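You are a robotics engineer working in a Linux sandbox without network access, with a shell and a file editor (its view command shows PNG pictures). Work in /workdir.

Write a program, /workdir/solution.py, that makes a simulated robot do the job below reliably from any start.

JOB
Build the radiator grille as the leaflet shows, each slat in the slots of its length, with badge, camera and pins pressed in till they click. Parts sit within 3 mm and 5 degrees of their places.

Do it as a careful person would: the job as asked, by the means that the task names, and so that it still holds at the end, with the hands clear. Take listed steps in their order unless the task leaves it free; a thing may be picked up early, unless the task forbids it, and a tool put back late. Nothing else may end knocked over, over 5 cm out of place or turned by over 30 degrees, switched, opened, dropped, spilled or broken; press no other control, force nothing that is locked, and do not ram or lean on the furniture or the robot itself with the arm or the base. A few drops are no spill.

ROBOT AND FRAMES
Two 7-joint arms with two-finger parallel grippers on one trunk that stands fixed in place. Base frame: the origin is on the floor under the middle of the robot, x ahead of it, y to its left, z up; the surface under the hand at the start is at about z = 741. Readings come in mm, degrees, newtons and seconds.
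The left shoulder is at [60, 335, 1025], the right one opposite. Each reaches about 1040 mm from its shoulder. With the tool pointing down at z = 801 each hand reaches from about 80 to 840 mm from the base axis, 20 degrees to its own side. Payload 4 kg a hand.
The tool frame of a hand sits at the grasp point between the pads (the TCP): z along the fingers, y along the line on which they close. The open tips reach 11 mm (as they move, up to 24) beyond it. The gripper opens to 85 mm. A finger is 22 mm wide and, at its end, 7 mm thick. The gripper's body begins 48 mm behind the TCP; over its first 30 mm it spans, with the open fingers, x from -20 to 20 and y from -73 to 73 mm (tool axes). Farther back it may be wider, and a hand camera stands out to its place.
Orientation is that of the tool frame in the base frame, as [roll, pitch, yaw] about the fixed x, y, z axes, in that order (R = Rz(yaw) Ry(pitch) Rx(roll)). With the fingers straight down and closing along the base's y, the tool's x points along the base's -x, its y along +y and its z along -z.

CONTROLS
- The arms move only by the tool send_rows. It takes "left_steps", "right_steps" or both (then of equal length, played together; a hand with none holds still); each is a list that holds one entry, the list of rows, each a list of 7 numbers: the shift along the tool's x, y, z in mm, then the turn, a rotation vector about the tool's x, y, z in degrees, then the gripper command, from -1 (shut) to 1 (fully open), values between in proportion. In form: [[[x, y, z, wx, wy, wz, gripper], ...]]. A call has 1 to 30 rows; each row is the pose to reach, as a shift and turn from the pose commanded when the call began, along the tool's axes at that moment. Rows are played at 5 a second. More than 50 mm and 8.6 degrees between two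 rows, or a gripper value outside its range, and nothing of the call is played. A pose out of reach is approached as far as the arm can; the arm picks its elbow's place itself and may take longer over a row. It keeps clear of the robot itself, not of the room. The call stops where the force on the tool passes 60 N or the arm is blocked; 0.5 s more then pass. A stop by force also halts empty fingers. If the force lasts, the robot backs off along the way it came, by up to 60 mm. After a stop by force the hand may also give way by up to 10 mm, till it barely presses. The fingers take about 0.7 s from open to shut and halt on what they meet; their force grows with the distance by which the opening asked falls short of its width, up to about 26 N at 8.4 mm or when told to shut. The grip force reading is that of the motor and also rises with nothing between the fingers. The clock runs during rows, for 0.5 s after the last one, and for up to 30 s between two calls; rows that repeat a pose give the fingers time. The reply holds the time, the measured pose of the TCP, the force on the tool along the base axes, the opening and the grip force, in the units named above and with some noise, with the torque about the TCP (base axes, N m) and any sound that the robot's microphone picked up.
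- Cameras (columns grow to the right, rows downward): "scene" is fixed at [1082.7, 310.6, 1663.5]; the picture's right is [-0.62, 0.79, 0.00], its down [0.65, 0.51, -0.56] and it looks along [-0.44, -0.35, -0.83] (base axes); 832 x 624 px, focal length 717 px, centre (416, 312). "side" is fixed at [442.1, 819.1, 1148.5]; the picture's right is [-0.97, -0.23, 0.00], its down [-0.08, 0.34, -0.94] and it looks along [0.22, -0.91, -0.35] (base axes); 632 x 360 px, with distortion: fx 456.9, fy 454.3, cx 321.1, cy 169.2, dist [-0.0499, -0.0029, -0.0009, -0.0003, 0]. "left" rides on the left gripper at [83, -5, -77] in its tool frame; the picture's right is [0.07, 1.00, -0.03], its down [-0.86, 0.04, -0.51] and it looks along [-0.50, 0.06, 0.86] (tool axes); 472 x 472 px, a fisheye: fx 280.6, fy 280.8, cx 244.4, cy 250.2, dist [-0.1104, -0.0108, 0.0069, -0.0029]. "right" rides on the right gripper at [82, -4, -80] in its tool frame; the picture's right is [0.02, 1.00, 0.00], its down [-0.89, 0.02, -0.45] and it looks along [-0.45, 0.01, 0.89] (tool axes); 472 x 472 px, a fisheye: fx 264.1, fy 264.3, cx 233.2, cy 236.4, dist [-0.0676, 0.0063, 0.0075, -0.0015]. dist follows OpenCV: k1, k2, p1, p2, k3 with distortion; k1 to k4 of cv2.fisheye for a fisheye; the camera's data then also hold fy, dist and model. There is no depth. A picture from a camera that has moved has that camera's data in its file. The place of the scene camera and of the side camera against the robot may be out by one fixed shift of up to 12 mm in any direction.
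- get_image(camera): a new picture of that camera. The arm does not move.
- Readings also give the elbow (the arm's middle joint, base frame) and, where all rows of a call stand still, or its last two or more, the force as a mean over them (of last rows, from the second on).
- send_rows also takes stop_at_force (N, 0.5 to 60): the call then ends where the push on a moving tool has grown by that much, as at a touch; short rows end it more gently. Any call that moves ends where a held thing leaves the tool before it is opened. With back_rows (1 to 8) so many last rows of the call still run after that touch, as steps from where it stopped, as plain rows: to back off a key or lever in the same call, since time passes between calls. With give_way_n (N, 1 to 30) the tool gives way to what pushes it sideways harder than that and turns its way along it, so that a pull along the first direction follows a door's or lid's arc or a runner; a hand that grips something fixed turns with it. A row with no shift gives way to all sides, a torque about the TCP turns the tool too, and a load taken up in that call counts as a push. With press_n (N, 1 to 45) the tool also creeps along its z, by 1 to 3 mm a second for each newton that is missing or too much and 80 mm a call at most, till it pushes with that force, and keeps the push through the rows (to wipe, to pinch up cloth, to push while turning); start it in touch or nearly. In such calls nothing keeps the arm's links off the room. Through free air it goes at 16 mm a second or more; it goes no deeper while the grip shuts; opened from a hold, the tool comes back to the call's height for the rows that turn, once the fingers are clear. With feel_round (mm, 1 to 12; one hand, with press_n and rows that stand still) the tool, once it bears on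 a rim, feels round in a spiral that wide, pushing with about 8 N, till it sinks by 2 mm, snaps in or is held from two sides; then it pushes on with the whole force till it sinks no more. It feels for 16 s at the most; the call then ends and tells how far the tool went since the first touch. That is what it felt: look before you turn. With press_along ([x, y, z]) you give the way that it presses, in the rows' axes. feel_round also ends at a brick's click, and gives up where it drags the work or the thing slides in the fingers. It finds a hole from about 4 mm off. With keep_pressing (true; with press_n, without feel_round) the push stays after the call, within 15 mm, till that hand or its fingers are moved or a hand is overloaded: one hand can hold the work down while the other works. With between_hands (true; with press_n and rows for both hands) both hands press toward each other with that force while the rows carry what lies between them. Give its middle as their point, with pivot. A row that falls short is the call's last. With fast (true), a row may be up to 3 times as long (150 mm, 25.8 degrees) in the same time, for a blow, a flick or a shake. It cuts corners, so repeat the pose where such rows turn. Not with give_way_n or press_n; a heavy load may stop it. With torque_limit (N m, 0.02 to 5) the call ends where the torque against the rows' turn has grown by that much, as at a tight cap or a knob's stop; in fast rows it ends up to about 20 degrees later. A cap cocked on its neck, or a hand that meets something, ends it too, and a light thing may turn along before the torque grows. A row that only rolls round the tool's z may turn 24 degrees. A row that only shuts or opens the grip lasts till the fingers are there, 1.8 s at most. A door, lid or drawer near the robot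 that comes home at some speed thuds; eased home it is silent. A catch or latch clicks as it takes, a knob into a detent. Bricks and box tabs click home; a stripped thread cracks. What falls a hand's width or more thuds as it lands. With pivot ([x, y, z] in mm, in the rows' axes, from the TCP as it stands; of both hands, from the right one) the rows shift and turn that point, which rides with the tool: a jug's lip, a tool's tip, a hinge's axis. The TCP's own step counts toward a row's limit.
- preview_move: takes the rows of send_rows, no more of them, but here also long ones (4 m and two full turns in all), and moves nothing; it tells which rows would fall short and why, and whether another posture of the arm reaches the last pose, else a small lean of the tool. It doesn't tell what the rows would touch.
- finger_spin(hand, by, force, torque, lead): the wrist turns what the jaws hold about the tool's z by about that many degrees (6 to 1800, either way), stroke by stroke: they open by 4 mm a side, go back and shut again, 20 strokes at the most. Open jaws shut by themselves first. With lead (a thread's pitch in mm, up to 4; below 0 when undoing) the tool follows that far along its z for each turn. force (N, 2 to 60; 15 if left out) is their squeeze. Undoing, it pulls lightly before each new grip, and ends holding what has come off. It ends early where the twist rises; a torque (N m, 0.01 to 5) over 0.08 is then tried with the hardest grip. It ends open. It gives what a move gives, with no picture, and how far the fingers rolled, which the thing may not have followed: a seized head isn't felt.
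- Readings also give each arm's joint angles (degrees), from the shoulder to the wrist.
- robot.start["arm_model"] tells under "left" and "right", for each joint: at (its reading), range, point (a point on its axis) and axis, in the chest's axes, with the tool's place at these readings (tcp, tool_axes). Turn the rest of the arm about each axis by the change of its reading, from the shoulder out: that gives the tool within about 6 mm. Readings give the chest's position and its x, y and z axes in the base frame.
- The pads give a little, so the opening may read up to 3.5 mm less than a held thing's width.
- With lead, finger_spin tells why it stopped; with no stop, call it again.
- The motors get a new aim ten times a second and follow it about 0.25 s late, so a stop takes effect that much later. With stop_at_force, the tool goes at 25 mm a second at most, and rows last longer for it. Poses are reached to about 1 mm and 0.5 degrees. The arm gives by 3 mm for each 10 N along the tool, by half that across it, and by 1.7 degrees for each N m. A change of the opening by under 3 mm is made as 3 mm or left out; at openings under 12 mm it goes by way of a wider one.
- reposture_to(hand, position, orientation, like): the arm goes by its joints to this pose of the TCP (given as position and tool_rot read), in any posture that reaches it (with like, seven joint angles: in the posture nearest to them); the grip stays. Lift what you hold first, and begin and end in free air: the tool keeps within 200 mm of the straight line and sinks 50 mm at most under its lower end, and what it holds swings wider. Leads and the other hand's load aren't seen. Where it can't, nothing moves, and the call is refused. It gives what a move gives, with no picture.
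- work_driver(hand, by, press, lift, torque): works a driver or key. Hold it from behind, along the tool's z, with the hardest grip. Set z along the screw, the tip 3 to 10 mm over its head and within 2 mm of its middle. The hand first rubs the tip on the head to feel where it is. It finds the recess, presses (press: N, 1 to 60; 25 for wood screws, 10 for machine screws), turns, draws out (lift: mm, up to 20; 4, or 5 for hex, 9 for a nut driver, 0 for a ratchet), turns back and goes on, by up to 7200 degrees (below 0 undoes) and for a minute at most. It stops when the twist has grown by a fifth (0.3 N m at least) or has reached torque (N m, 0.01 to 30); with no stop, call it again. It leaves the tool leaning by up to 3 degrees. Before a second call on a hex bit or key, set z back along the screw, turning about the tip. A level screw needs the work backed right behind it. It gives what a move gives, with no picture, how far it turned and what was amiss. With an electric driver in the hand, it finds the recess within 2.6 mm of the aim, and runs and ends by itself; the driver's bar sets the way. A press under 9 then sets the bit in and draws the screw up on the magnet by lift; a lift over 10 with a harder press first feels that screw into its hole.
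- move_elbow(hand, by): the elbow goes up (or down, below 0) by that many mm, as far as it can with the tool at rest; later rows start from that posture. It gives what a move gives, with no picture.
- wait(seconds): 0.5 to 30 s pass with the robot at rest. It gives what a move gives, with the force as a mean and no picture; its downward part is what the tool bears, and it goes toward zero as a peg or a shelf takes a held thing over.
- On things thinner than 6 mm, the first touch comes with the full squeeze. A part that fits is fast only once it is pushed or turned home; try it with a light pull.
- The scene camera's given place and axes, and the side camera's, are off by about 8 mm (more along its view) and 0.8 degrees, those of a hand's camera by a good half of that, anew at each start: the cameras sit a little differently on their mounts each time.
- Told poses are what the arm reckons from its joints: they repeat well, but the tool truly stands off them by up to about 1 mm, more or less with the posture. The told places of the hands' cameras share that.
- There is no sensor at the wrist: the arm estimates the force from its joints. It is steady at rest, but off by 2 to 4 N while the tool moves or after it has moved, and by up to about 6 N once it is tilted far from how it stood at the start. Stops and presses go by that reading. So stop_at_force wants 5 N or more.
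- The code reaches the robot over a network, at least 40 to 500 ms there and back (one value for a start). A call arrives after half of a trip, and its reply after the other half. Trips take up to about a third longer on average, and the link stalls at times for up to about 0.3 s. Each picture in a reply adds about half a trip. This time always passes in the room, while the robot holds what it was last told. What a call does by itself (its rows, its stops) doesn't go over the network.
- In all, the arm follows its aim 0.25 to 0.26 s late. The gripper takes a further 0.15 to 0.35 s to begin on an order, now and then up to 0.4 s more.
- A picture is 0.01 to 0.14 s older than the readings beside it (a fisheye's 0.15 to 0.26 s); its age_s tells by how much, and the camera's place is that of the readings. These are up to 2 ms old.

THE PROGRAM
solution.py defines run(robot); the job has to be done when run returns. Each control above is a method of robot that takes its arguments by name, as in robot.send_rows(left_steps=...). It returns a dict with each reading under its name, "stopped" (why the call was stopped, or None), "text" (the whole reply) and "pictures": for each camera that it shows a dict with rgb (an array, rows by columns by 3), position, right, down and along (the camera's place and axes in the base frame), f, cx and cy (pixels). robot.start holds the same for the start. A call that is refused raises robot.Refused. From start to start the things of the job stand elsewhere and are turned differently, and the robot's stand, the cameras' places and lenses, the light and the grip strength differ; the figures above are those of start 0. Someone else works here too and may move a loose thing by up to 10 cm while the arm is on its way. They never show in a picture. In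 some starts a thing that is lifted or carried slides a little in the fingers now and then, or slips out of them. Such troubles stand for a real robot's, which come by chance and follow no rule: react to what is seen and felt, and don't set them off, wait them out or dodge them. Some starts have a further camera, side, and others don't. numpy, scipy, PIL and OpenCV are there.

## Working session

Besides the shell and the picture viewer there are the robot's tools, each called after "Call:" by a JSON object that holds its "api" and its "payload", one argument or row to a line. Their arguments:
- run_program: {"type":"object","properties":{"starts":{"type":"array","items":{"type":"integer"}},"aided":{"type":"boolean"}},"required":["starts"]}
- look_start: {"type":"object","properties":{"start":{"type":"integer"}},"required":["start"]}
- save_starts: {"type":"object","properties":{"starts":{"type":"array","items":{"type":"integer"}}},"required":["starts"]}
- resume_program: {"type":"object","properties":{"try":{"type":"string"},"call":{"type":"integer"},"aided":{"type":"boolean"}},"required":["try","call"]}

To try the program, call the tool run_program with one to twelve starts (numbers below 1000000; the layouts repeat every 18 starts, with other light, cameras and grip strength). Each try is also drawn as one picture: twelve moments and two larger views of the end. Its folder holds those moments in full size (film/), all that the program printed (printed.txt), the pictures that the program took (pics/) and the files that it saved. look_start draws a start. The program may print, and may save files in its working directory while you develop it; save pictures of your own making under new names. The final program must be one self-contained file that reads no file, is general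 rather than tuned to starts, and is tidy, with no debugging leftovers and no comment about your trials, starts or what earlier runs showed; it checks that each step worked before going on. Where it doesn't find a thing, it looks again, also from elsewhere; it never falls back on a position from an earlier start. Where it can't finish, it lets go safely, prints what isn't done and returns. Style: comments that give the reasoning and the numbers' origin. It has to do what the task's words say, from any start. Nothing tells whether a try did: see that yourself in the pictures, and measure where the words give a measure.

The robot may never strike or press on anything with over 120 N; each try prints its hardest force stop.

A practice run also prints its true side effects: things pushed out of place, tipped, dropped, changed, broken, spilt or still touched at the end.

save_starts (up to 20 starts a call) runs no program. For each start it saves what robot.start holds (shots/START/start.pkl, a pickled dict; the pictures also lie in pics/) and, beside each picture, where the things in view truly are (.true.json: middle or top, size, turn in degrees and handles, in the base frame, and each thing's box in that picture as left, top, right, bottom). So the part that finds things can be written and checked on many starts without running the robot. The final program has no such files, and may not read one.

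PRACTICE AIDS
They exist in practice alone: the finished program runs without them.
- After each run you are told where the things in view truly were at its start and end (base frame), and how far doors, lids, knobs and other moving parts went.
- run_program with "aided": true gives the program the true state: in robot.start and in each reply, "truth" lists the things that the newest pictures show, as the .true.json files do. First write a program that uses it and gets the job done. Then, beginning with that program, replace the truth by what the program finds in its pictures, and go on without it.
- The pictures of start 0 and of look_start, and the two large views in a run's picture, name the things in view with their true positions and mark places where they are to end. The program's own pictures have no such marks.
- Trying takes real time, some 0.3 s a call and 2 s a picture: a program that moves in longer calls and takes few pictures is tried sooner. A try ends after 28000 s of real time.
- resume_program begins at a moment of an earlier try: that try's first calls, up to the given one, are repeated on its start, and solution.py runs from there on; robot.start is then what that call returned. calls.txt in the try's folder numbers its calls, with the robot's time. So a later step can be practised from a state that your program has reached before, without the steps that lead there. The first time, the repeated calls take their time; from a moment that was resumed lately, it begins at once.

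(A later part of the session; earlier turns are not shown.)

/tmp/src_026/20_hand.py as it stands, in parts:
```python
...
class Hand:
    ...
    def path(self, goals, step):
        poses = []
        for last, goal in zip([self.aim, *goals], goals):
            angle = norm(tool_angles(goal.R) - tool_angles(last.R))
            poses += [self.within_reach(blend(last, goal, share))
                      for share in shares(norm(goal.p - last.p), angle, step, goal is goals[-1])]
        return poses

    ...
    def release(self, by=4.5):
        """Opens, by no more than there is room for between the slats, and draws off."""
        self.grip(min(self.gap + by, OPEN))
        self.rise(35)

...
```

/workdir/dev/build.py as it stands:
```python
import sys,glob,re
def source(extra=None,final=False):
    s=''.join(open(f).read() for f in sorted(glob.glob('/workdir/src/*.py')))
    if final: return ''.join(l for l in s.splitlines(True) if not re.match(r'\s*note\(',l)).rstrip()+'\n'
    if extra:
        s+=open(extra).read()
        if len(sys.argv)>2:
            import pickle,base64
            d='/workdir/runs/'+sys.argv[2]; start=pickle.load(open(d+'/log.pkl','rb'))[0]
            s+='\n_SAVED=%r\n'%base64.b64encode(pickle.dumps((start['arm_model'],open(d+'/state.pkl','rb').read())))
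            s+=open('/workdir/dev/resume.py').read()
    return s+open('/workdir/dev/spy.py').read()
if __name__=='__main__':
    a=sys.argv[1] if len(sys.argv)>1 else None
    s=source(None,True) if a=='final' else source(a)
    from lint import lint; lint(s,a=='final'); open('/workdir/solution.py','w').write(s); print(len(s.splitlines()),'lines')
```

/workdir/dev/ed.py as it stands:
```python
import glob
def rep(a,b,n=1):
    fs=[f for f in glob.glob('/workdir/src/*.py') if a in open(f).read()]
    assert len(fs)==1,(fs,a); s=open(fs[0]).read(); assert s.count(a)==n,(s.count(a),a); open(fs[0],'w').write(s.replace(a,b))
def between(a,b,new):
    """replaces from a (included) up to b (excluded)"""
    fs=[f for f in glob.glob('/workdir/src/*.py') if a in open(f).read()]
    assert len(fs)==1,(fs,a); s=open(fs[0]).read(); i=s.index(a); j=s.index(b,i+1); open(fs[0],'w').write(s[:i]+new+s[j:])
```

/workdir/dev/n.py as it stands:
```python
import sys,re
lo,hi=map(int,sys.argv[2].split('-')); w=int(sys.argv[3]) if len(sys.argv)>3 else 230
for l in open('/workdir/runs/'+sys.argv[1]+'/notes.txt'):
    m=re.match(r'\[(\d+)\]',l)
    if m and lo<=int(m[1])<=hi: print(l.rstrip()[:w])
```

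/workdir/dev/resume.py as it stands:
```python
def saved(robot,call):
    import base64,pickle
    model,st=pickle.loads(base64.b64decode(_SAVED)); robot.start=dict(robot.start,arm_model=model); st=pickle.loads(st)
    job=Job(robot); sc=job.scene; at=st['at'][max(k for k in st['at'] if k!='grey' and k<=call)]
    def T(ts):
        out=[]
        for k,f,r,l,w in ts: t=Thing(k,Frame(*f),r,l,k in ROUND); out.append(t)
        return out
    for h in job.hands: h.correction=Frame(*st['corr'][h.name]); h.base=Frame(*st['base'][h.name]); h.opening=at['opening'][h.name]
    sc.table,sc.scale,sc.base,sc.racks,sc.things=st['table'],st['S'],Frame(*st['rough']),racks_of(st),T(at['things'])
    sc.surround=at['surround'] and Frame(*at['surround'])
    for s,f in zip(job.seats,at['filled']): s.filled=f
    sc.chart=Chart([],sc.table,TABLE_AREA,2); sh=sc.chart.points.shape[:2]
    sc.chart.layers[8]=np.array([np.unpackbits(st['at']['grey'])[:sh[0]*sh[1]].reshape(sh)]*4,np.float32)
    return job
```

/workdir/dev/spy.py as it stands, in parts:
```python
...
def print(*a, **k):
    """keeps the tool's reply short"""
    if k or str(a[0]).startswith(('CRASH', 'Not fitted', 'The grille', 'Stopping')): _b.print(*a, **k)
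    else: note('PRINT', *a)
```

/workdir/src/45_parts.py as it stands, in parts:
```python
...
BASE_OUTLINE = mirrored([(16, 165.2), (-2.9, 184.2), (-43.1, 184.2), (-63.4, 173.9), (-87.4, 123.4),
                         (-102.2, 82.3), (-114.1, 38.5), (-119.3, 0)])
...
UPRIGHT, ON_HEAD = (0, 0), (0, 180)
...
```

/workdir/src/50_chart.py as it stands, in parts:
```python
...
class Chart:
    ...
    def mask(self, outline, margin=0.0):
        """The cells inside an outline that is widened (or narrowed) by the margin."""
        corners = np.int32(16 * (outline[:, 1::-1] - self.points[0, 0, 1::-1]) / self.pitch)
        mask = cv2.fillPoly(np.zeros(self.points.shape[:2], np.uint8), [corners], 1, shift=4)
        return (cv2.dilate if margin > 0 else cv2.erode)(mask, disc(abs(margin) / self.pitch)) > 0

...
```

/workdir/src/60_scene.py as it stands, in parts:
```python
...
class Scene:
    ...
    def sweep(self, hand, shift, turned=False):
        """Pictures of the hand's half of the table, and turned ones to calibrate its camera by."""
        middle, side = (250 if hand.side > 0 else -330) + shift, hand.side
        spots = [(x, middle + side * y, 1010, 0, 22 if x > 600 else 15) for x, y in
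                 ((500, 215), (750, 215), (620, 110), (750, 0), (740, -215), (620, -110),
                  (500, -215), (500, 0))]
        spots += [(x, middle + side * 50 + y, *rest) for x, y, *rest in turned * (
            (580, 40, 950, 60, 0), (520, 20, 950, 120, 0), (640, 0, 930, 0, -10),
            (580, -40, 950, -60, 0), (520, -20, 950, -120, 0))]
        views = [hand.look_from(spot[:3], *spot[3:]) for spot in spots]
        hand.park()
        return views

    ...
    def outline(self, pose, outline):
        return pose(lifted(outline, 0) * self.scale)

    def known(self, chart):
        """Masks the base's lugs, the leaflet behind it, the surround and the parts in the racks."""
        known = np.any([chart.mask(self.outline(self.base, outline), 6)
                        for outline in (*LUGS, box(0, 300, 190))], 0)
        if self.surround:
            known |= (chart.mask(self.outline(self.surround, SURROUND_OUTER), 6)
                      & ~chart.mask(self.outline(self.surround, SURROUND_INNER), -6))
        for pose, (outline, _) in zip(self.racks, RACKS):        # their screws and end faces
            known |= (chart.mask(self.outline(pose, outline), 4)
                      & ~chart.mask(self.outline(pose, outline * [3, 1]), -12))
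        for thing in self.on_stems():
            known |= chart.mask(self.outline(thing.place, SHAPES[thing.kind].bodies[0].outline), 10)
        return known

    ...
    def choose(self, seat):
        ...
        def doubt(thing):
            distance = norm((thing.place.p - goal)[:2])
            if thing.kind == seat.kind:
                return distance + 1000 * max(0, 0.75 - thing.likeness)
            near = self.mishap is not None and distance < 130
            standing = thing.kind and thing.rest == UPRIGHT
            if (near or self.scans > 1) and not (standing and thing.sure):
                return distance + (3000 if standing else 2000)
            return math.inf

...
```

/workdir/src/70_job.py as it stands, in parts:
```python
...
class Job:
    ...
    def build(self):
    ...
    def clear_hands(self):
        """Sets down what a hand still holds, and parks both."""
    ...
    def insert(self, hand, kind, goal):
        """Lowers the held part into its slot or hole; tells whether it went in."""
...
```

```bash
cd /workdir && cat > /tmp/e.py <<'E'
import sys; sys.path.insert(0,'dev')
from ed import *
rep('''        if self.surround:
            known |= (chart''','''        if not self.scans:         # the deep shadow under its edge is searched only for a lost part
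            known |= chart.mask(self.outline(self.base, BASE_OUTLINE), 14)
        if self.surround:
            known |= (chart''')
rep('''((500, 215), (750, 215)''','''((480, 215), (750, 215)''')
rep('''(500, -215), (500, 0))''','''(480, -215), (480, 0))''')
rep('''return distance + 1000 * max(0, 0.75 - thing.likeness)''','''return distance + 1000 * max(0, 0.75 - thing.likeness) + 100 * (thing.rest != UPRIGHT)''')
E
python /tmp/e.py; cat > dev/go.py <<'E'

def run(robot):
    job = saved(robot, CALL)
    for h in job.hands:
        if h.gap < 80: h.release()
    job.clear_hands()
    job.scene.mishap = job.scene.base.p
    n = sum(s.filled for s in job.seats) + 1
    attempt = job.attempt
    def att(seat):
        if sum(s.filled for s in job.seats) >= n: raise KeyboardInterrupt
        attempt(seat)
    job.attempt = att
    try: job.build()
    except KeyboardInterrupt: print('The grille: one more part is in')
    except Failed as e: print('Stopping', e)
CALL = 922
E
python dev/n.py 026_start108 670-725 | grep CHECK; python dev/build.py dev/go.py 026_start102
```

```text
[674] CHECKPOINT 14
[694] CHECKPOINT 15
[720] CHECKPOINT 16
1964 lines
```

Call:
{"api": "resume_program", "payload": {
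  "try": "026_start102",
  "call": 922,
  "aided": true
}}

```text
start 102: the program ran to its end; ended at 2482 s after 134 calls; force stops 0; side effects: none; picture: runs/027_start102/film.png
truly, at the start (base frame, mm): longest slat middle [632.0, -418.0, 754.0], turned 113.0 degrees; longest slat middle [575.0, 255.0, 754.0], turned -95.0 degrees; long slat middle [808.0, 342.0, 754.0], turned 124.0 degrees; long slat middle [482.0, -412.0, 754.0], turned -87.0 degrees; medium slat middle [619.0, -320.0, 754.0], turned -103.0 degrees; medium slat middle [610.0, -365.0, 754.0], turned -77.0 degrees; short slat middle [457.0, 222.0, 754.0], turned -65.0 degrees; short slat middle [596.0, 406.0, 754.0], turned -105.0 degrees; shortest slat middle [597.0, 146.0, 754.0], turned 102.0 degrees; shortest slat middle [627.0, -554.0, 754.0], turned 64.0 degrees; centre bar middle [529.0, 353.0, 751.0], turned -72.0 degrees; grille surround middle [492.0, -100.0, 747.0], turned -93.0 degrees; ring badge middle [708.0, 268.0, 757.0], turned -89.0 degrees; front camera middle [709.0, 208.0, 759.0], turned -89.0 degrees; push pin middle [719.0, -301.0, 762.0], turned -89.0 degrees; push pin middle [719.0, -336.0, 762.0], turned -89.0 degrees
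truly, at the end (base frame, mm): longest slat middle [692.0, -96.0, 770.0], turned -89.0 degrees; longest slat middle [690.0, -10.0, 770.0], turned -89.0 degrees; long slat middle [693.0, 17.0, 770.0], turned 91.0 degrees; long slat middle [696.0, -123.0, 770.0], turned -89.0 degrees; medium slat middle [697.0, 44.0, 770.0], turned -89.0 degrees; medium slat middle [701.0, -150.0, 770.0], turned -89.0 degrees; short slat middle [702.0, 71.0, 770.0], turned -89.0 degrees; short slat middle [706.0, -177.0, 770.0], turned -89.0 degrees; shortest slat middle [707.0, 99.0, 770.0], turned 91.0 degrees; shortest slat middle [713.0, -204.0, 770.0], turned 91.0 degrees; centre bar middle [688.0, -53.0, 767.0], turned -89.0 degrees; grille surround middle [687.0, -53.0, 773.0], turned -89.0 degrees; ring badge middle [708.0, 268.0, 757.0], turned -89.0 degrees; front camera middle [709.0, 208.0, 759.0], turned -89.0 degrees; push pin middle [751.0, -190.0, 775.0], turned -8.0 degrees; push pin middle [749.0, -52.0, 775.0], turned -89.0 degrees
The grille: one more part is in
```

```bash
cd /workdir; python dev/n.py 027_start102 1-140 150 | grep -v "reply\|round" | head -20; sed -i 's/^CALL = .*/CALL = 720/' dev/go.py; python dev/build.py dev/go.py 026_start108
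```

```text
[39] stock [('pin', 180, 610.0, -76.0, 0.87)]
[43] INSPECT pin -> pin (0, 180) <[611.0, -75.0, 742.25] -66.91> 0.8999999761581421 ('push pin', [618.0, -80.0, 748.0], 54.0, 90, 741.0)
[46] FETCH [0.49, 0.03, -0.2] 15.2
[46] DRAW [-70.53, -11.17, 0.0]
[56] INSPECT None -> pin (-90, 0) <[542.83, -283.03, 741.35] 143.00> 0.83 ('push pin', [541.0, -283.0, 748.0], 53.0, 90, 741.0)
[60] INSPECT pin -> pin (-90, 0) <[542.83, -283.11, 741.93] 143.30> 0.82 ('push pin', [541.0, -283.0, 748.0], 53.0, 90, 741.0)
[63] FETCH [0.17, 0.11, 0.21] 12.9
[72] INSPECT None -> pin (-90, 0) <[527.05, -280.45, 741.63] 45.62> 0.81 ('push pin', [526.0, -280.0, 748.0], -45.0, 90, 740.0)
[76] INSPECT pin -> pin (-90, 0) <[526.87, -280.41, 741.06] 45.24> 0.86 ('push pin', [526.0, -280.0, 748.0], -45.0, 90, 740.0)
[79] FETCH [0.23, 0.21, -0.09] 12.9
[88] INSPECT None -> pin (-90, 0) <[525.46, -279.59, 742.2] -0.02> 0.85 ('push pin', [525.0, -280.0, 748.0], -90.0, 90, 741.0)
[92] INSPECT pin -> pin (-90, 0) <[525.79, -279.4, 741.32] -0.51> 0.87 ('push pin', [525.0, -280.0, 748.0], -90.0, 90, 741.0)
[95] grip 12.9 12.73 [-0.04, -0.27, 0.33]
[104] INSPECT None -> pin (0, 0) <[526.84, -278.56, 739.67] 1.34> 0.86 ('push pin', [526.0, -279.0, 756.0], -9.0, 0, 741.0)
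[106] SIGHT pin right 15 <[0.6, -0.25, 0.0] 0.10> 0.66
[108] INSPECT pin -> pin (0, 0) <[526.9, -278.64, 739.67] 1.34> 0.92 ('push pin', [526.0, -279.0, 756.0], -9.0, 0, 741.0)
[111] grip 12.9 12.73 [-0.32, -0.52, 0.52]
[114] HOLD <[-0.06, 0.13, 0.01] -0.00> 0.55 <[-1.52, 0.01, 0.3] 0.00> 0 0.87 [611.52, -192.27, 795.01] ('push pin', [611.0, -192.0, 812.0], -9.0, 1, 7
[117] INSERT [-1.15, -0.42, -5.47]
[118] PUSHED [-2.15, -0.62, 4.06]
1964 lines
```

Call:
{"api": "resume_program", "payload": {
  "try": "026_start108",
  "call": 720,
  "aided": true
}}

```text
start 108: the program ran to its end; ended at 2501 s after 555 calls; force stops 0; side effects: none; picture: runs/028_start108/film.png
truly, at the start (base frame, mm): longest slat middle [782.0, 264.0, 753.0], turned -96.0 degrees; longest slat middle [634.0, 164.0, 753.0], turned -84.0 degrees; long slat middle [706.0, -600.0, 753.0], turned -119.0 degrees; long slat middle [508.0, 107.0, 753.0], turned -101.0 degrees; medium slat middle [592.0, -390.0, 753.0], turned 70.0 degrees; medium slat middle [475.0, -497.0, 753.0], turned 77.0 degrees; short slat middle [568.0, -466.0, 753.0], turned 70.0 degrees; short slat middle [723.0, 351.0, 753.0], turned 75.0 degrees; shortest slat middle [646.0, 104.0, 753.0], turned 70.0 degrees; shortest slat middle [429.0, -393.0, 753.0], turned 97.0 degrees; centre bar middle [632.0, 267.0, 751.0], turned -94.0 degrees; grille surround middle [501.0, -119.0, 747.0], turned -90.0 degrees; ring badge middle [737.0, 178.0, 756.0], turned -96.0 degrees; front camera middle [731.0, 123.0, 758.0], turned -96.0 degrees; push pin middle [680.0, -391.0, 761.0], turned -96.0 degrees; push pin middle [677.0, -423.0, 761.0], turned -96.0 degrees
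truly, at the end (base frame, mm): longest slat middle [678.0, -177.0, 768.0], turned -96.0 degrees; longest slat middle [687.0, -97.0, 768.0], turned -96.0 degrees; long slat middle [680.0, -203.0, 768.0], turned 84.0 degrees; long slat middle [692.0, -72.0, 768.0], turned -96.0 degrees; medium slat middle [699.0, -47.0, 768.0], turned 84.0 degrees; medium slat middle [681.0, -228.0, 768.0], turned 84.0 degrees; short slat middle [683.0, -253.0, 768.0], turned 84.0 degrees; short slat middle [707.0, -23.0, 768.0], turned 84.0 degrees; shortest slat middle [714.0, 2.0, 768.0], turned 84.0 degrees; shortest slat middle [686.0, -279.0, 768.0], turned 84.0 degrees; centre bar middle [679.0, -136.0, 765.0], turned -96.0 degrees; grille surround middle [679.0, -136.0, 771.0], turned -96.0 degrees; ring badge middle [737.0, 178.0, 756.0], turned -96.0 degrees; front camera middle [731.0, 123.0, 758.0], turned -96.0 degrees; push pin middle [737.0, -142.0, 773.0], turned -95.0 degrees; push pin middle [608.0, -216.0, 747.0], turned 167.0 degrees
Stopping the pin couldn't be fitted
```

```bash
cd /workdir && python dev/n.py 028_start108 1-140 150 | grep -v "reply\|round" | head -20; sed -i 's/^CALL = .*/CALL = 321/' dev/go.py; python dev/build.py dev/go.py 026_start107
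```

```text
[39] stock [('pin', -90, 614.0, -218.0, 0.96)]
[43] INSPECT pin -> pin (-90, 0) <[608.81, -214.69, 738.97] 76.92> 0.88 ('push pin', [608.0, -216.0, 747.0], 167.0, 90, 741.0)
[47] FETCH [-0.11, 0.79, 43.06] 0.0
[53] FETCH [0.39, 0.19, 41.56] 0.0
[59] FETCH [-0.26, -0.43, 43.56] 0.0
[65] FETCH [0.73, -0.39, 33.96] 0.0
[67] PRINT pin: the fingers get no hold of the fallen part; trying again.
[102] stock [('pin', -90, 612.0, -213.0, 0.97)]
[106] INSPECT pin -> pin (-90, 0) <[608.68, -215.1, 739.61] 76.68> 0.86 ('push pin', [608.0, -216.0, 747.0], 167.0, 90, 741.0)
[110] FETCH [0.12, -0.0, 43.66] 0.0
[116] FETCH [0.12, -0.9, 42.36] 0.0
[122] FETCH [-0.18, -0.13, 43.66] 0.0
[128] FETCH [0.02, -0.07, 33.86] 0.0
[130] PRINT pin: the fingers get no hold of the fallen part; trying again.
1964 lines
```

Call:
{"api": "resume_program", "payload": {
  "try": "026_start107",
  "call": 321,
  "aided": true
}}

```text
start 107: the program ran to its end; ended at 955 s after 121 calls; force stops 0; side effects: none; picture: runs/029_start107/film.png
truly, at the start (base frame, mm): longest slat middle [808.0, 235.0, 760.0], turned -76.0 degrees; longest slat middle [473.0, -371.0, 760.0], turned -100.0 degrees; long slat middle [512.0, 213.0, 760.0], turned -84.0 degrees; long slat middle [561.0, 133.0, 760.0], turned -90.0 degrees; medium slat middle [741.0, -476.0, 760.0], turned -82.0 degrees; medium slat middle [570.0, -494.0, 760.0], turned -130.0 degrees; short slat middle [625.0, 186.0, 760.0], turned -83.0 degrees; short slat middle [559.0, -348.0, 760.0], turned -77.0 degrees; shortest slat middle [735.0, 336.0, 760.0], turned -94.0 degrees; shortest slat middle [590.0, -371.0, 760.0], turned -85.0 degrees; centre bar middle [509.0, 339.0, 757.0], turned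 -119.0 degrees; grille surround middle [522.0, -84.0, 753.0], turned -94.0 degrees; ring badge middle [709.0, 231.0, 764.0], turned -94.0 degrees; front camera middle [706.0, 171.0, 766.0], turned -94.0 degrees; push pin middle [673.0, -336.0, 769.0], turned -94.0 degrees; push pin middle [671.0, -371.0, 769.0], turned -94.0 degrees
truly, at the end (base frame, mm): longest slat middle [664.0, -132.0, 776.0], turned -94.0 degrees; longest slat middle [669.0, -44.0, 776.0], turned -94.0 degrees; long slat middle [665.0, -159.0, 776.0], turned -94.0 degrees; long slat middle [675.0, -16.0, 776.0], turned -94.0 degrees; medium slat middle [667.0, -187.0, 776.0], turned -94.0 degrees; medium slat middle [680.0, 11.0, 776.0], turned -94.0 degrees; short slat middle [688.0, 38.0, 776.0], turned -94.0 degrees; short slat middle [671.0, -215.0, 776.0], turned -94.0 degrees; shortest slat middle [676.0, -243.0, 776.0], turned 86.0 degrees; shortest slat middle [695.0, 64.0, 776.0], turned -94.0 degrees; centre bar middle [662.0, -88.0, 774.0], turned -94.0 degrees; grille surround middle [522.0, -84.0, 753.0], turned -95.0 degrees; ring badge middle [709.0, 231.0, 764.0], turned -94.0 degrees; front camera middle [706.0, 171.0, 766.0], turned -94.0 degrees; push pin middle [673.0, -336.0, 769.0], turned -94.0 degrees; push pin middle [671.0, -371.0, 769.0], turned -94.0 degrees
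The grille: one more part is in
```

```bash
cd /workdir && python dev/n.py 029_start107 1-140 150 | grep -v "reply\|round" | head -24
```

```text
[37] stock [(None, 0, 505.0, 279.0, 0.0)]
[71] stock [(None, 0, 505.0, 277.0, 0.0)]
[73] INSPECT None -> None (0, 0) <[504.52, 277.95, 748.64] 45.28> 0 ('shortest slat', [504.0, 277.0, 760.0], -45.0, 180, 747.0)
[76] FETCH [-0.1, 0.03, -0.18] 11.0
[83] INSPECT None -> shortest slat (0, 90) <[515.75, 275.75, 748.64] 4.52> 0.8799999952316284 ('shortest slat', [516.0, 274.0, 753.0], 90.0, 90, 747.0
[85] INSPECT shortest slat -> shortest slat (0, 90) <[514.75, 274.75, 748.64] 0.42> 0.9200000166893005 ('shortest slat', [516.0, 274.0, 753.0], 90.0, 
[88] grip 25.1 24.06 [0.35, 0.05, -0.55]
[93] HANDOVER [0.62, 0.29, 0.01] 11.0 11.31
[104] fit 0.91
[104] INSPECT None -> shortest slat (0, 0) <[496.29, -369.66, 748.64] 0.08> 0.7300000190734863 ('shortest slat', [496.0, -370.0, 760.0], 90.0, 0, 747.
[106] SIGHT shortest slat right 15 <[0.54, 0.24, -0.0] 0.08> 0.89
[108] fit 0.96
[108] INSPECT shortest slat -> shortest slat (0, 0) <[496.05, -369.93, 748.64] -0.07> 0.7300000190734863 ('shortest slat', [496.0, -370.0, 760.0], 90.
[111] grip 11.0 11.31 [0.16, -0.28, -0.23]
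[114] HOLD <[0.08, -0.25, -0.01] -0.05> 0.92 <[0.4, -0.25, -0.11] -0.06> 0 0.94 [577.98, -236.86, 795.27] ('shortest slat', [579.0, -237.0, 806.0], 86
[117] INSERT [-0.18, -0.33, -0.38]
[121] SEATED? shortest slat <[0.39, -0.27, 0.0] -0.20> 0.92 ('shortest slat', [676.0, -243.0, 776.0], 86.0, 0, 764.0)
[121] CHECKPOINT 11
[121] cpu 8.84
```

```bash
cd /workdir && ls && wc -l src/*.py
```

```text
dev
pics
runs
shots
solution.py
src
start0
v
   92 src/10_core.py
  231 src/20_hand.py
  181 src/30_view.py
  172 src/40_shapes.py
  122 src/45_parts.py
  235 src/50_chart.py
  295 src/60_scene.py
  534 src/70_job.py
 1862 total
```

```bash
cd /workdir && cat src/10_core.py src/20_hand.py
```

```text
import collections
import functools
import itertools
import math

import cv2
import numpy as np
from scipy.optimize import least_squares
from scipy.spatial.transform import Rotation

UP = np.array([0.0, 0.0, 1.0])


class Failed(Exception):
    """A step that didn't work out; the text says which."""


class Dropped(Failed):
    """A part has left the fingers on its way."""


# ----------------------------------------------------------------------------------------------
# Frames
# ----------------------------------------------------------------------------------------------

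class Frame:
    """A rigid pose: origin p and axes R (columns) in its parent's frame."""

    def __init__(self, p, R=np.eye(3)):
        self.p, self.R = np.array(p, float), np.array(R, float)

    def __call__(self, points):
        return np.asarray(points, float) @ self.R.T + self.p

    def __mul__(self, other):
        return Frame(self(other.p), self.R @ other.R)

    def inverse(self):
        return Frame(-self.p @ self.R, self.R.T)

    def local(self, points):
        return (np.asarray(points, float) - self.p) @ self.R

    def moved(self, shift):
        return Frame(self.p + shift, self.R)

    def at_height(self, z):
        return Frame([self.p[0], self.p[1], z], self.R)

    @property
    def yaw(self):
        return math.degrees(math.atan2(self.R[1, 0], self.R[0, 0]))


def turn(yaw, lean=0.0, roll=0.0):
    return Rotation.from_euler("ZYX", [yaw, -lean, roll], degrees=True).as_matrix()


# At yaw 0 and lean 0 the fingers point down, close along y, and the camera is on the far side.
# That is half a turn from the start, where the last joint is close to its end. Leaning swings
# the fingertips away from the robot, which adds reach and lifts the camera clear of the leaflet.
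FINGERS_DOWN = np.diag([1.0, -1.0, -1.0])


def tool_axes(yaw, lean, roll=0.0):
    return turn(yaw, lean, roll) @ FINGERS_DOWN


def tool_angles(R):
    return Rotation.from_matrix(R @ FINGERS_DOWN).as_euler("ZYX", degrees=True) * [1, -1, 1]


def wrap(angle, period=360.0):
    return (angle + period / 2) % period - period / 2


def norm(v):
    return np.linalg.norm(v, axis=-1)


def unit(v):
    return v / (norm(v)[..., None] + 1e-12)


def crosses_box(eye, points, low, high):
    """Whether the sight lines from eye to the points pass through an axis-parallel box."""
    step = np.where(np.abs(points - eye) < 1e-9, 1e-9, points - eye)
    a, b = (np.asarray(low) - eye) / step, (np.asarray(high) - eye) / step
    enter, leave = np.minimum(a, b).max(-1), np.maximum(a, b).min(-1)
    return (enter < leave) & (enter < 1) & (leave > 0)


# ----------------------------------------------------------------------------------------------
# Hands
# ----------------------------------------------------------------------------------------------

OPEN = 85.0          # widest opening
PAD_HALF = 11.0      # half a finger's width
TIP = 24.0           # the shut fingertips beyond the TCP
FINGER = 13.0        # a finger's thickness just behind its thin tip
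WRIST = 310.0        # from the TCP back to the wrist joint (arm_model)
REACH = (275, 716)   # shoulder to wrist with the elbow bent between 140 and 25 degrees
EYE = (82, 0, -80)   # the hand camera in the tool's frame
TOUCH = 10.0         # a push that stands clear of the force estimate's 2 to 4 N of error
CREEP = 0.3          # pushed up, the arm yields about its shoulder: outward too, by this share
CRUISE = 880.0       # at this height the fingers pass 50 mm or more over the work
BACK_LINE = 720.0    # on the robot's side of this x the hand is clear of the leaflet and the can
ROW_MM, ROW_DEGREES, ROWS = 45.0, 8.0, 30   # within the limits of send_rows


def tip_length(gap):
    """The fingertips draw back by 13 mm as they open, most of it near the end."""
    return TIP - 13 * (gap / OPEN) ** 3


def blend(a, b, share):
    """A pose between two others. Blending the angles keeps the wrist from its stop at yaw 180."""
    start, end = tool_angles(a.R), tool_angles(b.R)
    return Frame(a.p + (b.p - a.p) * share, tool_axes(*(start + (end - start) * share)))


def shares(distance, angle, step, ease):
    """The parts of a way that are done after each row; easing out keeps the arm from swinging."""
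    count = max(1, math.ceil(distance / step), math.ceil(angle / ROW_DEGREES))
    ending = [count - 0.4, count - 0.1] if ease and distance / count > 12 else []
    return np.array([*range(1, count), *ending, count]) / count


class Hand:
    """One arm with its gripper and camera."""

    def __init__(self, robot, name):
        self.robot, self.name = robot, name
        self.side = 1 if name == "left" else -1
        self.opening, self.holds = OPEN, False
        self.read(robot.start)
        self.aim = self.pose                   # the commanded pose, from which rows are reckoned
        self.shoulder = np.add(robot.start["chest position"],
                               robot.start["arm_model"][name]["point"][1])
        self.mounts = []                       # the camera's told place on the hand, per picture
        self.correction = Frame([0, 0, 0])     # its true place against the told one
        self.base = None                       # the grille's base, as this arm reckons it
        self.clicked = False                   # the part that it is fitting has snapped in

    def read(self, reply):
        name = self.name
        axes = Rotation.from_euler("xyz", reply[name + "_tool_rot"], degrees=True).as_matrix()
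        self.pose = Frame(reply[name + "_position"], axes)
        self.gap = reply[name + "_finger_gap"]
        self.force = np.array(reply.get(name + "_mean force", reply[name + "_force"]), float)
        self.joints = reply[name + "_joint angles"]

    def slack(self, pose):
        """By how many mm the wrist is inside its comfortable range at this pose."""
        span = norm(pose([0, 0, -WRIST]) - self.shoulder)
        return min(span - REACH[0], REACH[1] - span)

    def reaches(self, pose):
        """Whether it can come down to this pose from above."""
        return abs(tool_angles(pose.R)[0]) < 140 and min(self.slack(pose), self.slack(pose.moved(50 * UP))) > 0

    def within_reach(self, pose):
        """The pose, shifted if need be; the elbow's stops lie 20 mm beyond the comfortable range."""
        arm = pose([0, 0, -WRIST]) - self.shoulder
        return pose.moved(unit(arm) * (np.clip(norm(arm), REACH[0] - 15, REACH[1] + 15) - norm(arm)))

    def inward(self):
        """The level direction to the shoulder. Loaded from below, the arm creeps the other way."""
        return unit((self.shoulder - self.pose.p) * [1, 1, 0])

    def rows(self, poses):
        grip = float(np.clip(2 * self.opening / OPEN - 1, -1, 1))
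        steps = [self.aim.inverse() * pose for pose in poses]
        return [[*step.p.tolist(), *Rotation.from_matrix(step.R).as_rotvec(degrees=True).tolist(),
                 grip] for step in steps]

    def path(self, goals, step):
        poses = []
        for last, goal in zip([self.aim, *goals], goals):
            angle = norm(tool_angles(goal.R) - tool_angles(last.R))
            poses += [self.within_reach(blend(last, goal, share))
                      for share in shares(norm(goal.p - last.p), angle, step, goal is goals[-1])]
        return poses

    def move(self, *goals, opening=None, step=ROW_MM):
        """Goes through free air by way of these poses, and comes to rest."""
        if opening is not None:
            self.opening = opening
        trouble = play({self: self.path(goals, step) + [self.within_reach(goals[-1])] * 2})
        if trouble:
            raise Failed(f"the {self.name} hand didn't get there ({trouble})")

    def feel(self, goal, force=TOUCH, step=2.0):
        """Goes slowly toward the goal; tells whether a touch stopped it."""
        return bool(play({self: self.path([goal], step)}, stop_at_force=force))

    def travel(self, goal, opening=None, step=ROW_MM):
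        """Goes up, across and down; far places are entered and left straight along x."""
        start, height = self.aim, max(goal.p[2], CRUISE)
        way = [start.at_height(height)] if start.p[2] < CRUISE - 20 else []
        if abs(goal.p[1] - start.p[1]) > 60:
            way += [Frame([BACK_LINE, end.p[1], height], end.R)
                    for end in (start, goal) if end.p[0] > BACK_LINE]
        self.move(*way, goal.at_height(height), goal, opening=opening, step=step)

    def downward(self):
        """The way to push straight down: slanted so as to offset the arm's creeping."""
        return CREEP * self.inward() - UP

    def push(self, force):
        """Pushes down till the force has grown by so much, and eases off."""
        depth = 15 + 1.3 * force               # the outstretched arm yields 1.3 mm a newton
        self.feel(self.aim.moved(depth * self.downward()), force, max(2, depth / (ROWS - 2)))

    def feel_round(self):
        """Searches 3 mm round the spot for where the held part sinks in."""
        way = unit(0.1 * self.inward() - UP)
        if not play({self: [self.aim] * 20}, press_n=TOUCH, feel_round=3,
                    press_along=(way @ self.aim.R).tolist()):
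            self.push(6)                       # after a touch the commanded pose is known again

    def rise(self, by):
        """Leaves a touch slowly, straight up, and learns the commanded pose anew."""
        self.move(self.pose.moved(by * UP), step=10)
        self.aim = self.pose

    def grip(self, opening):
        grip_with([self], opening)

    def release(self, by=4.5):
        """Opens, by no more than there is room for between the slats, and draws off."""
        self.grip(min(self.gap + by, OPEN))
        self.rise(35)

    def face_forward(self):
        """Makes the half turn from the start pose, away from the last joint's nearer stop."""
        model = self.robot.start["arm_model"][self.name]
        sense = np.sign(np.dot(model["axis"][6], model["tool_axes"][2]))
        by = min((self.pose.yaw + k for k in (-360, 0, 360)),
                 key=lambda angle: abs(self.joints[6] + sense * angle))
        rows = [[0, 0, 0, 0, 0, by * min(k / 12, 1), 1] for k in range(1, 15)]
        self.read(self.robot.send_rows(**{self.name + "_steps": [rows]}))
        self.aim = self.pose

    def park(self):
        """Rises, waits at its own side, and brings a strayed elbow back up."""
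        home = Frame([440, 500 * self.side, 960], tool_axes(0, 15))
        if norm(self.pose.p - home.p) > 10:
            self.travel(home)
        if abs(self.joints[2]) > 35:
            try:
                self.read(self.robot.reposture_to(
                    hand=self.name, position=home.p.tolist(), orientation=[180, -15, 0],
                    like=[-25, 15, 0, 110, 0, 40, 20]))
                self.aim = self.pose
            except self.robot.Refused:
                pass                           # the posture it has will do as well

    def look(self):
        picture = self.robot.get_image(camera=self.name)["pictures"][self.name]
        view = View(picture, self)
        self.mounts.append(self.pose.inverse() * view.told)
        # The camera's place is told without noise, so with the mean mount it gives the finer pose.
        mount = Frame(np.mean([m.p for m in self.mounts], 0),
                      Rotation.from_matrix([m.R for m in self.mounts]).mean().as_matrix())
        self.pose = view.tool = view.told * mount.inverse()
        return view

    def look_from(self, spot, yaw, lean):
        self.travel(eye_pose(spot, yaw, lean), OPEN)
        return self.look()

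    def look_at(self, spot, yaw=0.0, lean=15.0):
        """A close picture from as straight above as the fingers and the arm's reach allow.

        From there an error in height doesn't show sideways, and an error of the camera's aim is
        the same for a part and its seat.
        """
        for lean in sorted(range(-10, 51, 5), key=lambda other: abs(other - lean)):
            eye = spot + turn(yaw, max(0, lean - 25)) @ UP * 180
            if self.slack(eye_pose(eye, yaw, lean)) > -15:
                return self.look_from(eye, yaw, lean)
        raise Failed(f"the {self.name} hand can't get over {np.round(spot)}")


def play(paths, **options):
    """Plays equally long lists of poses, one per hand; returns why it ended early, if it did."""
    robot, count = next((hand.robot, len(poses)) for hand, poses in paths.items())
    for first in range(0, count, ROWS):
        last = min(first + ROWS, count)
        steps = {hand.name + "_steps": [hand.rows(poses[first:last])] for hand, poses in paths.items()}
        reply = robot.send_rows(**steps, **options)
        trouble = reply["stopped"] or next((key for key in reply if "out of reach" in key), None)
        holders = [hand for hand in paths if hand.holds]
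        for hand, poses in paths.items():
            hand.read(reply)
            hand.clicked |= "snap" in reply.get("heard", "")
            # The tool lands about 0.3 mm from its aim by chance; only more tells of a new aim.
            astray = trouble or norm(hand.pose.p - poses[last - 1].p) > 4
            hand.aim = blend(poses[last - 1], hand.pose, 1.0 if astray else 0.25)
            if hand.gap < 2 or (trouble and "left the tool" in trouble and f"{hand.name} hand" in trouble):
                hand.holds = False
        if not all(hand.holds for hand in holders):
            raise Dropped("it slipped out of the fingers")
        if trouble:
            return trouble
    return None


def grip_with(hands, opening):
    for hand in hands:
        hand.opening, hand.holds = opening, False
    play({hand: [hand.aim] * 3 for hand in hands})
    for hand in hands:
        hand.holds = opening == 0 and hand.gap > 2


def eye_pose(spot, yaw, lean):
    """The tool's pose that puts its camera at this spot."""
    axes = tool_axes(yaw, lean)
    return Frame(np.asarray(spot, float) - axes @ EYE, axes)
```

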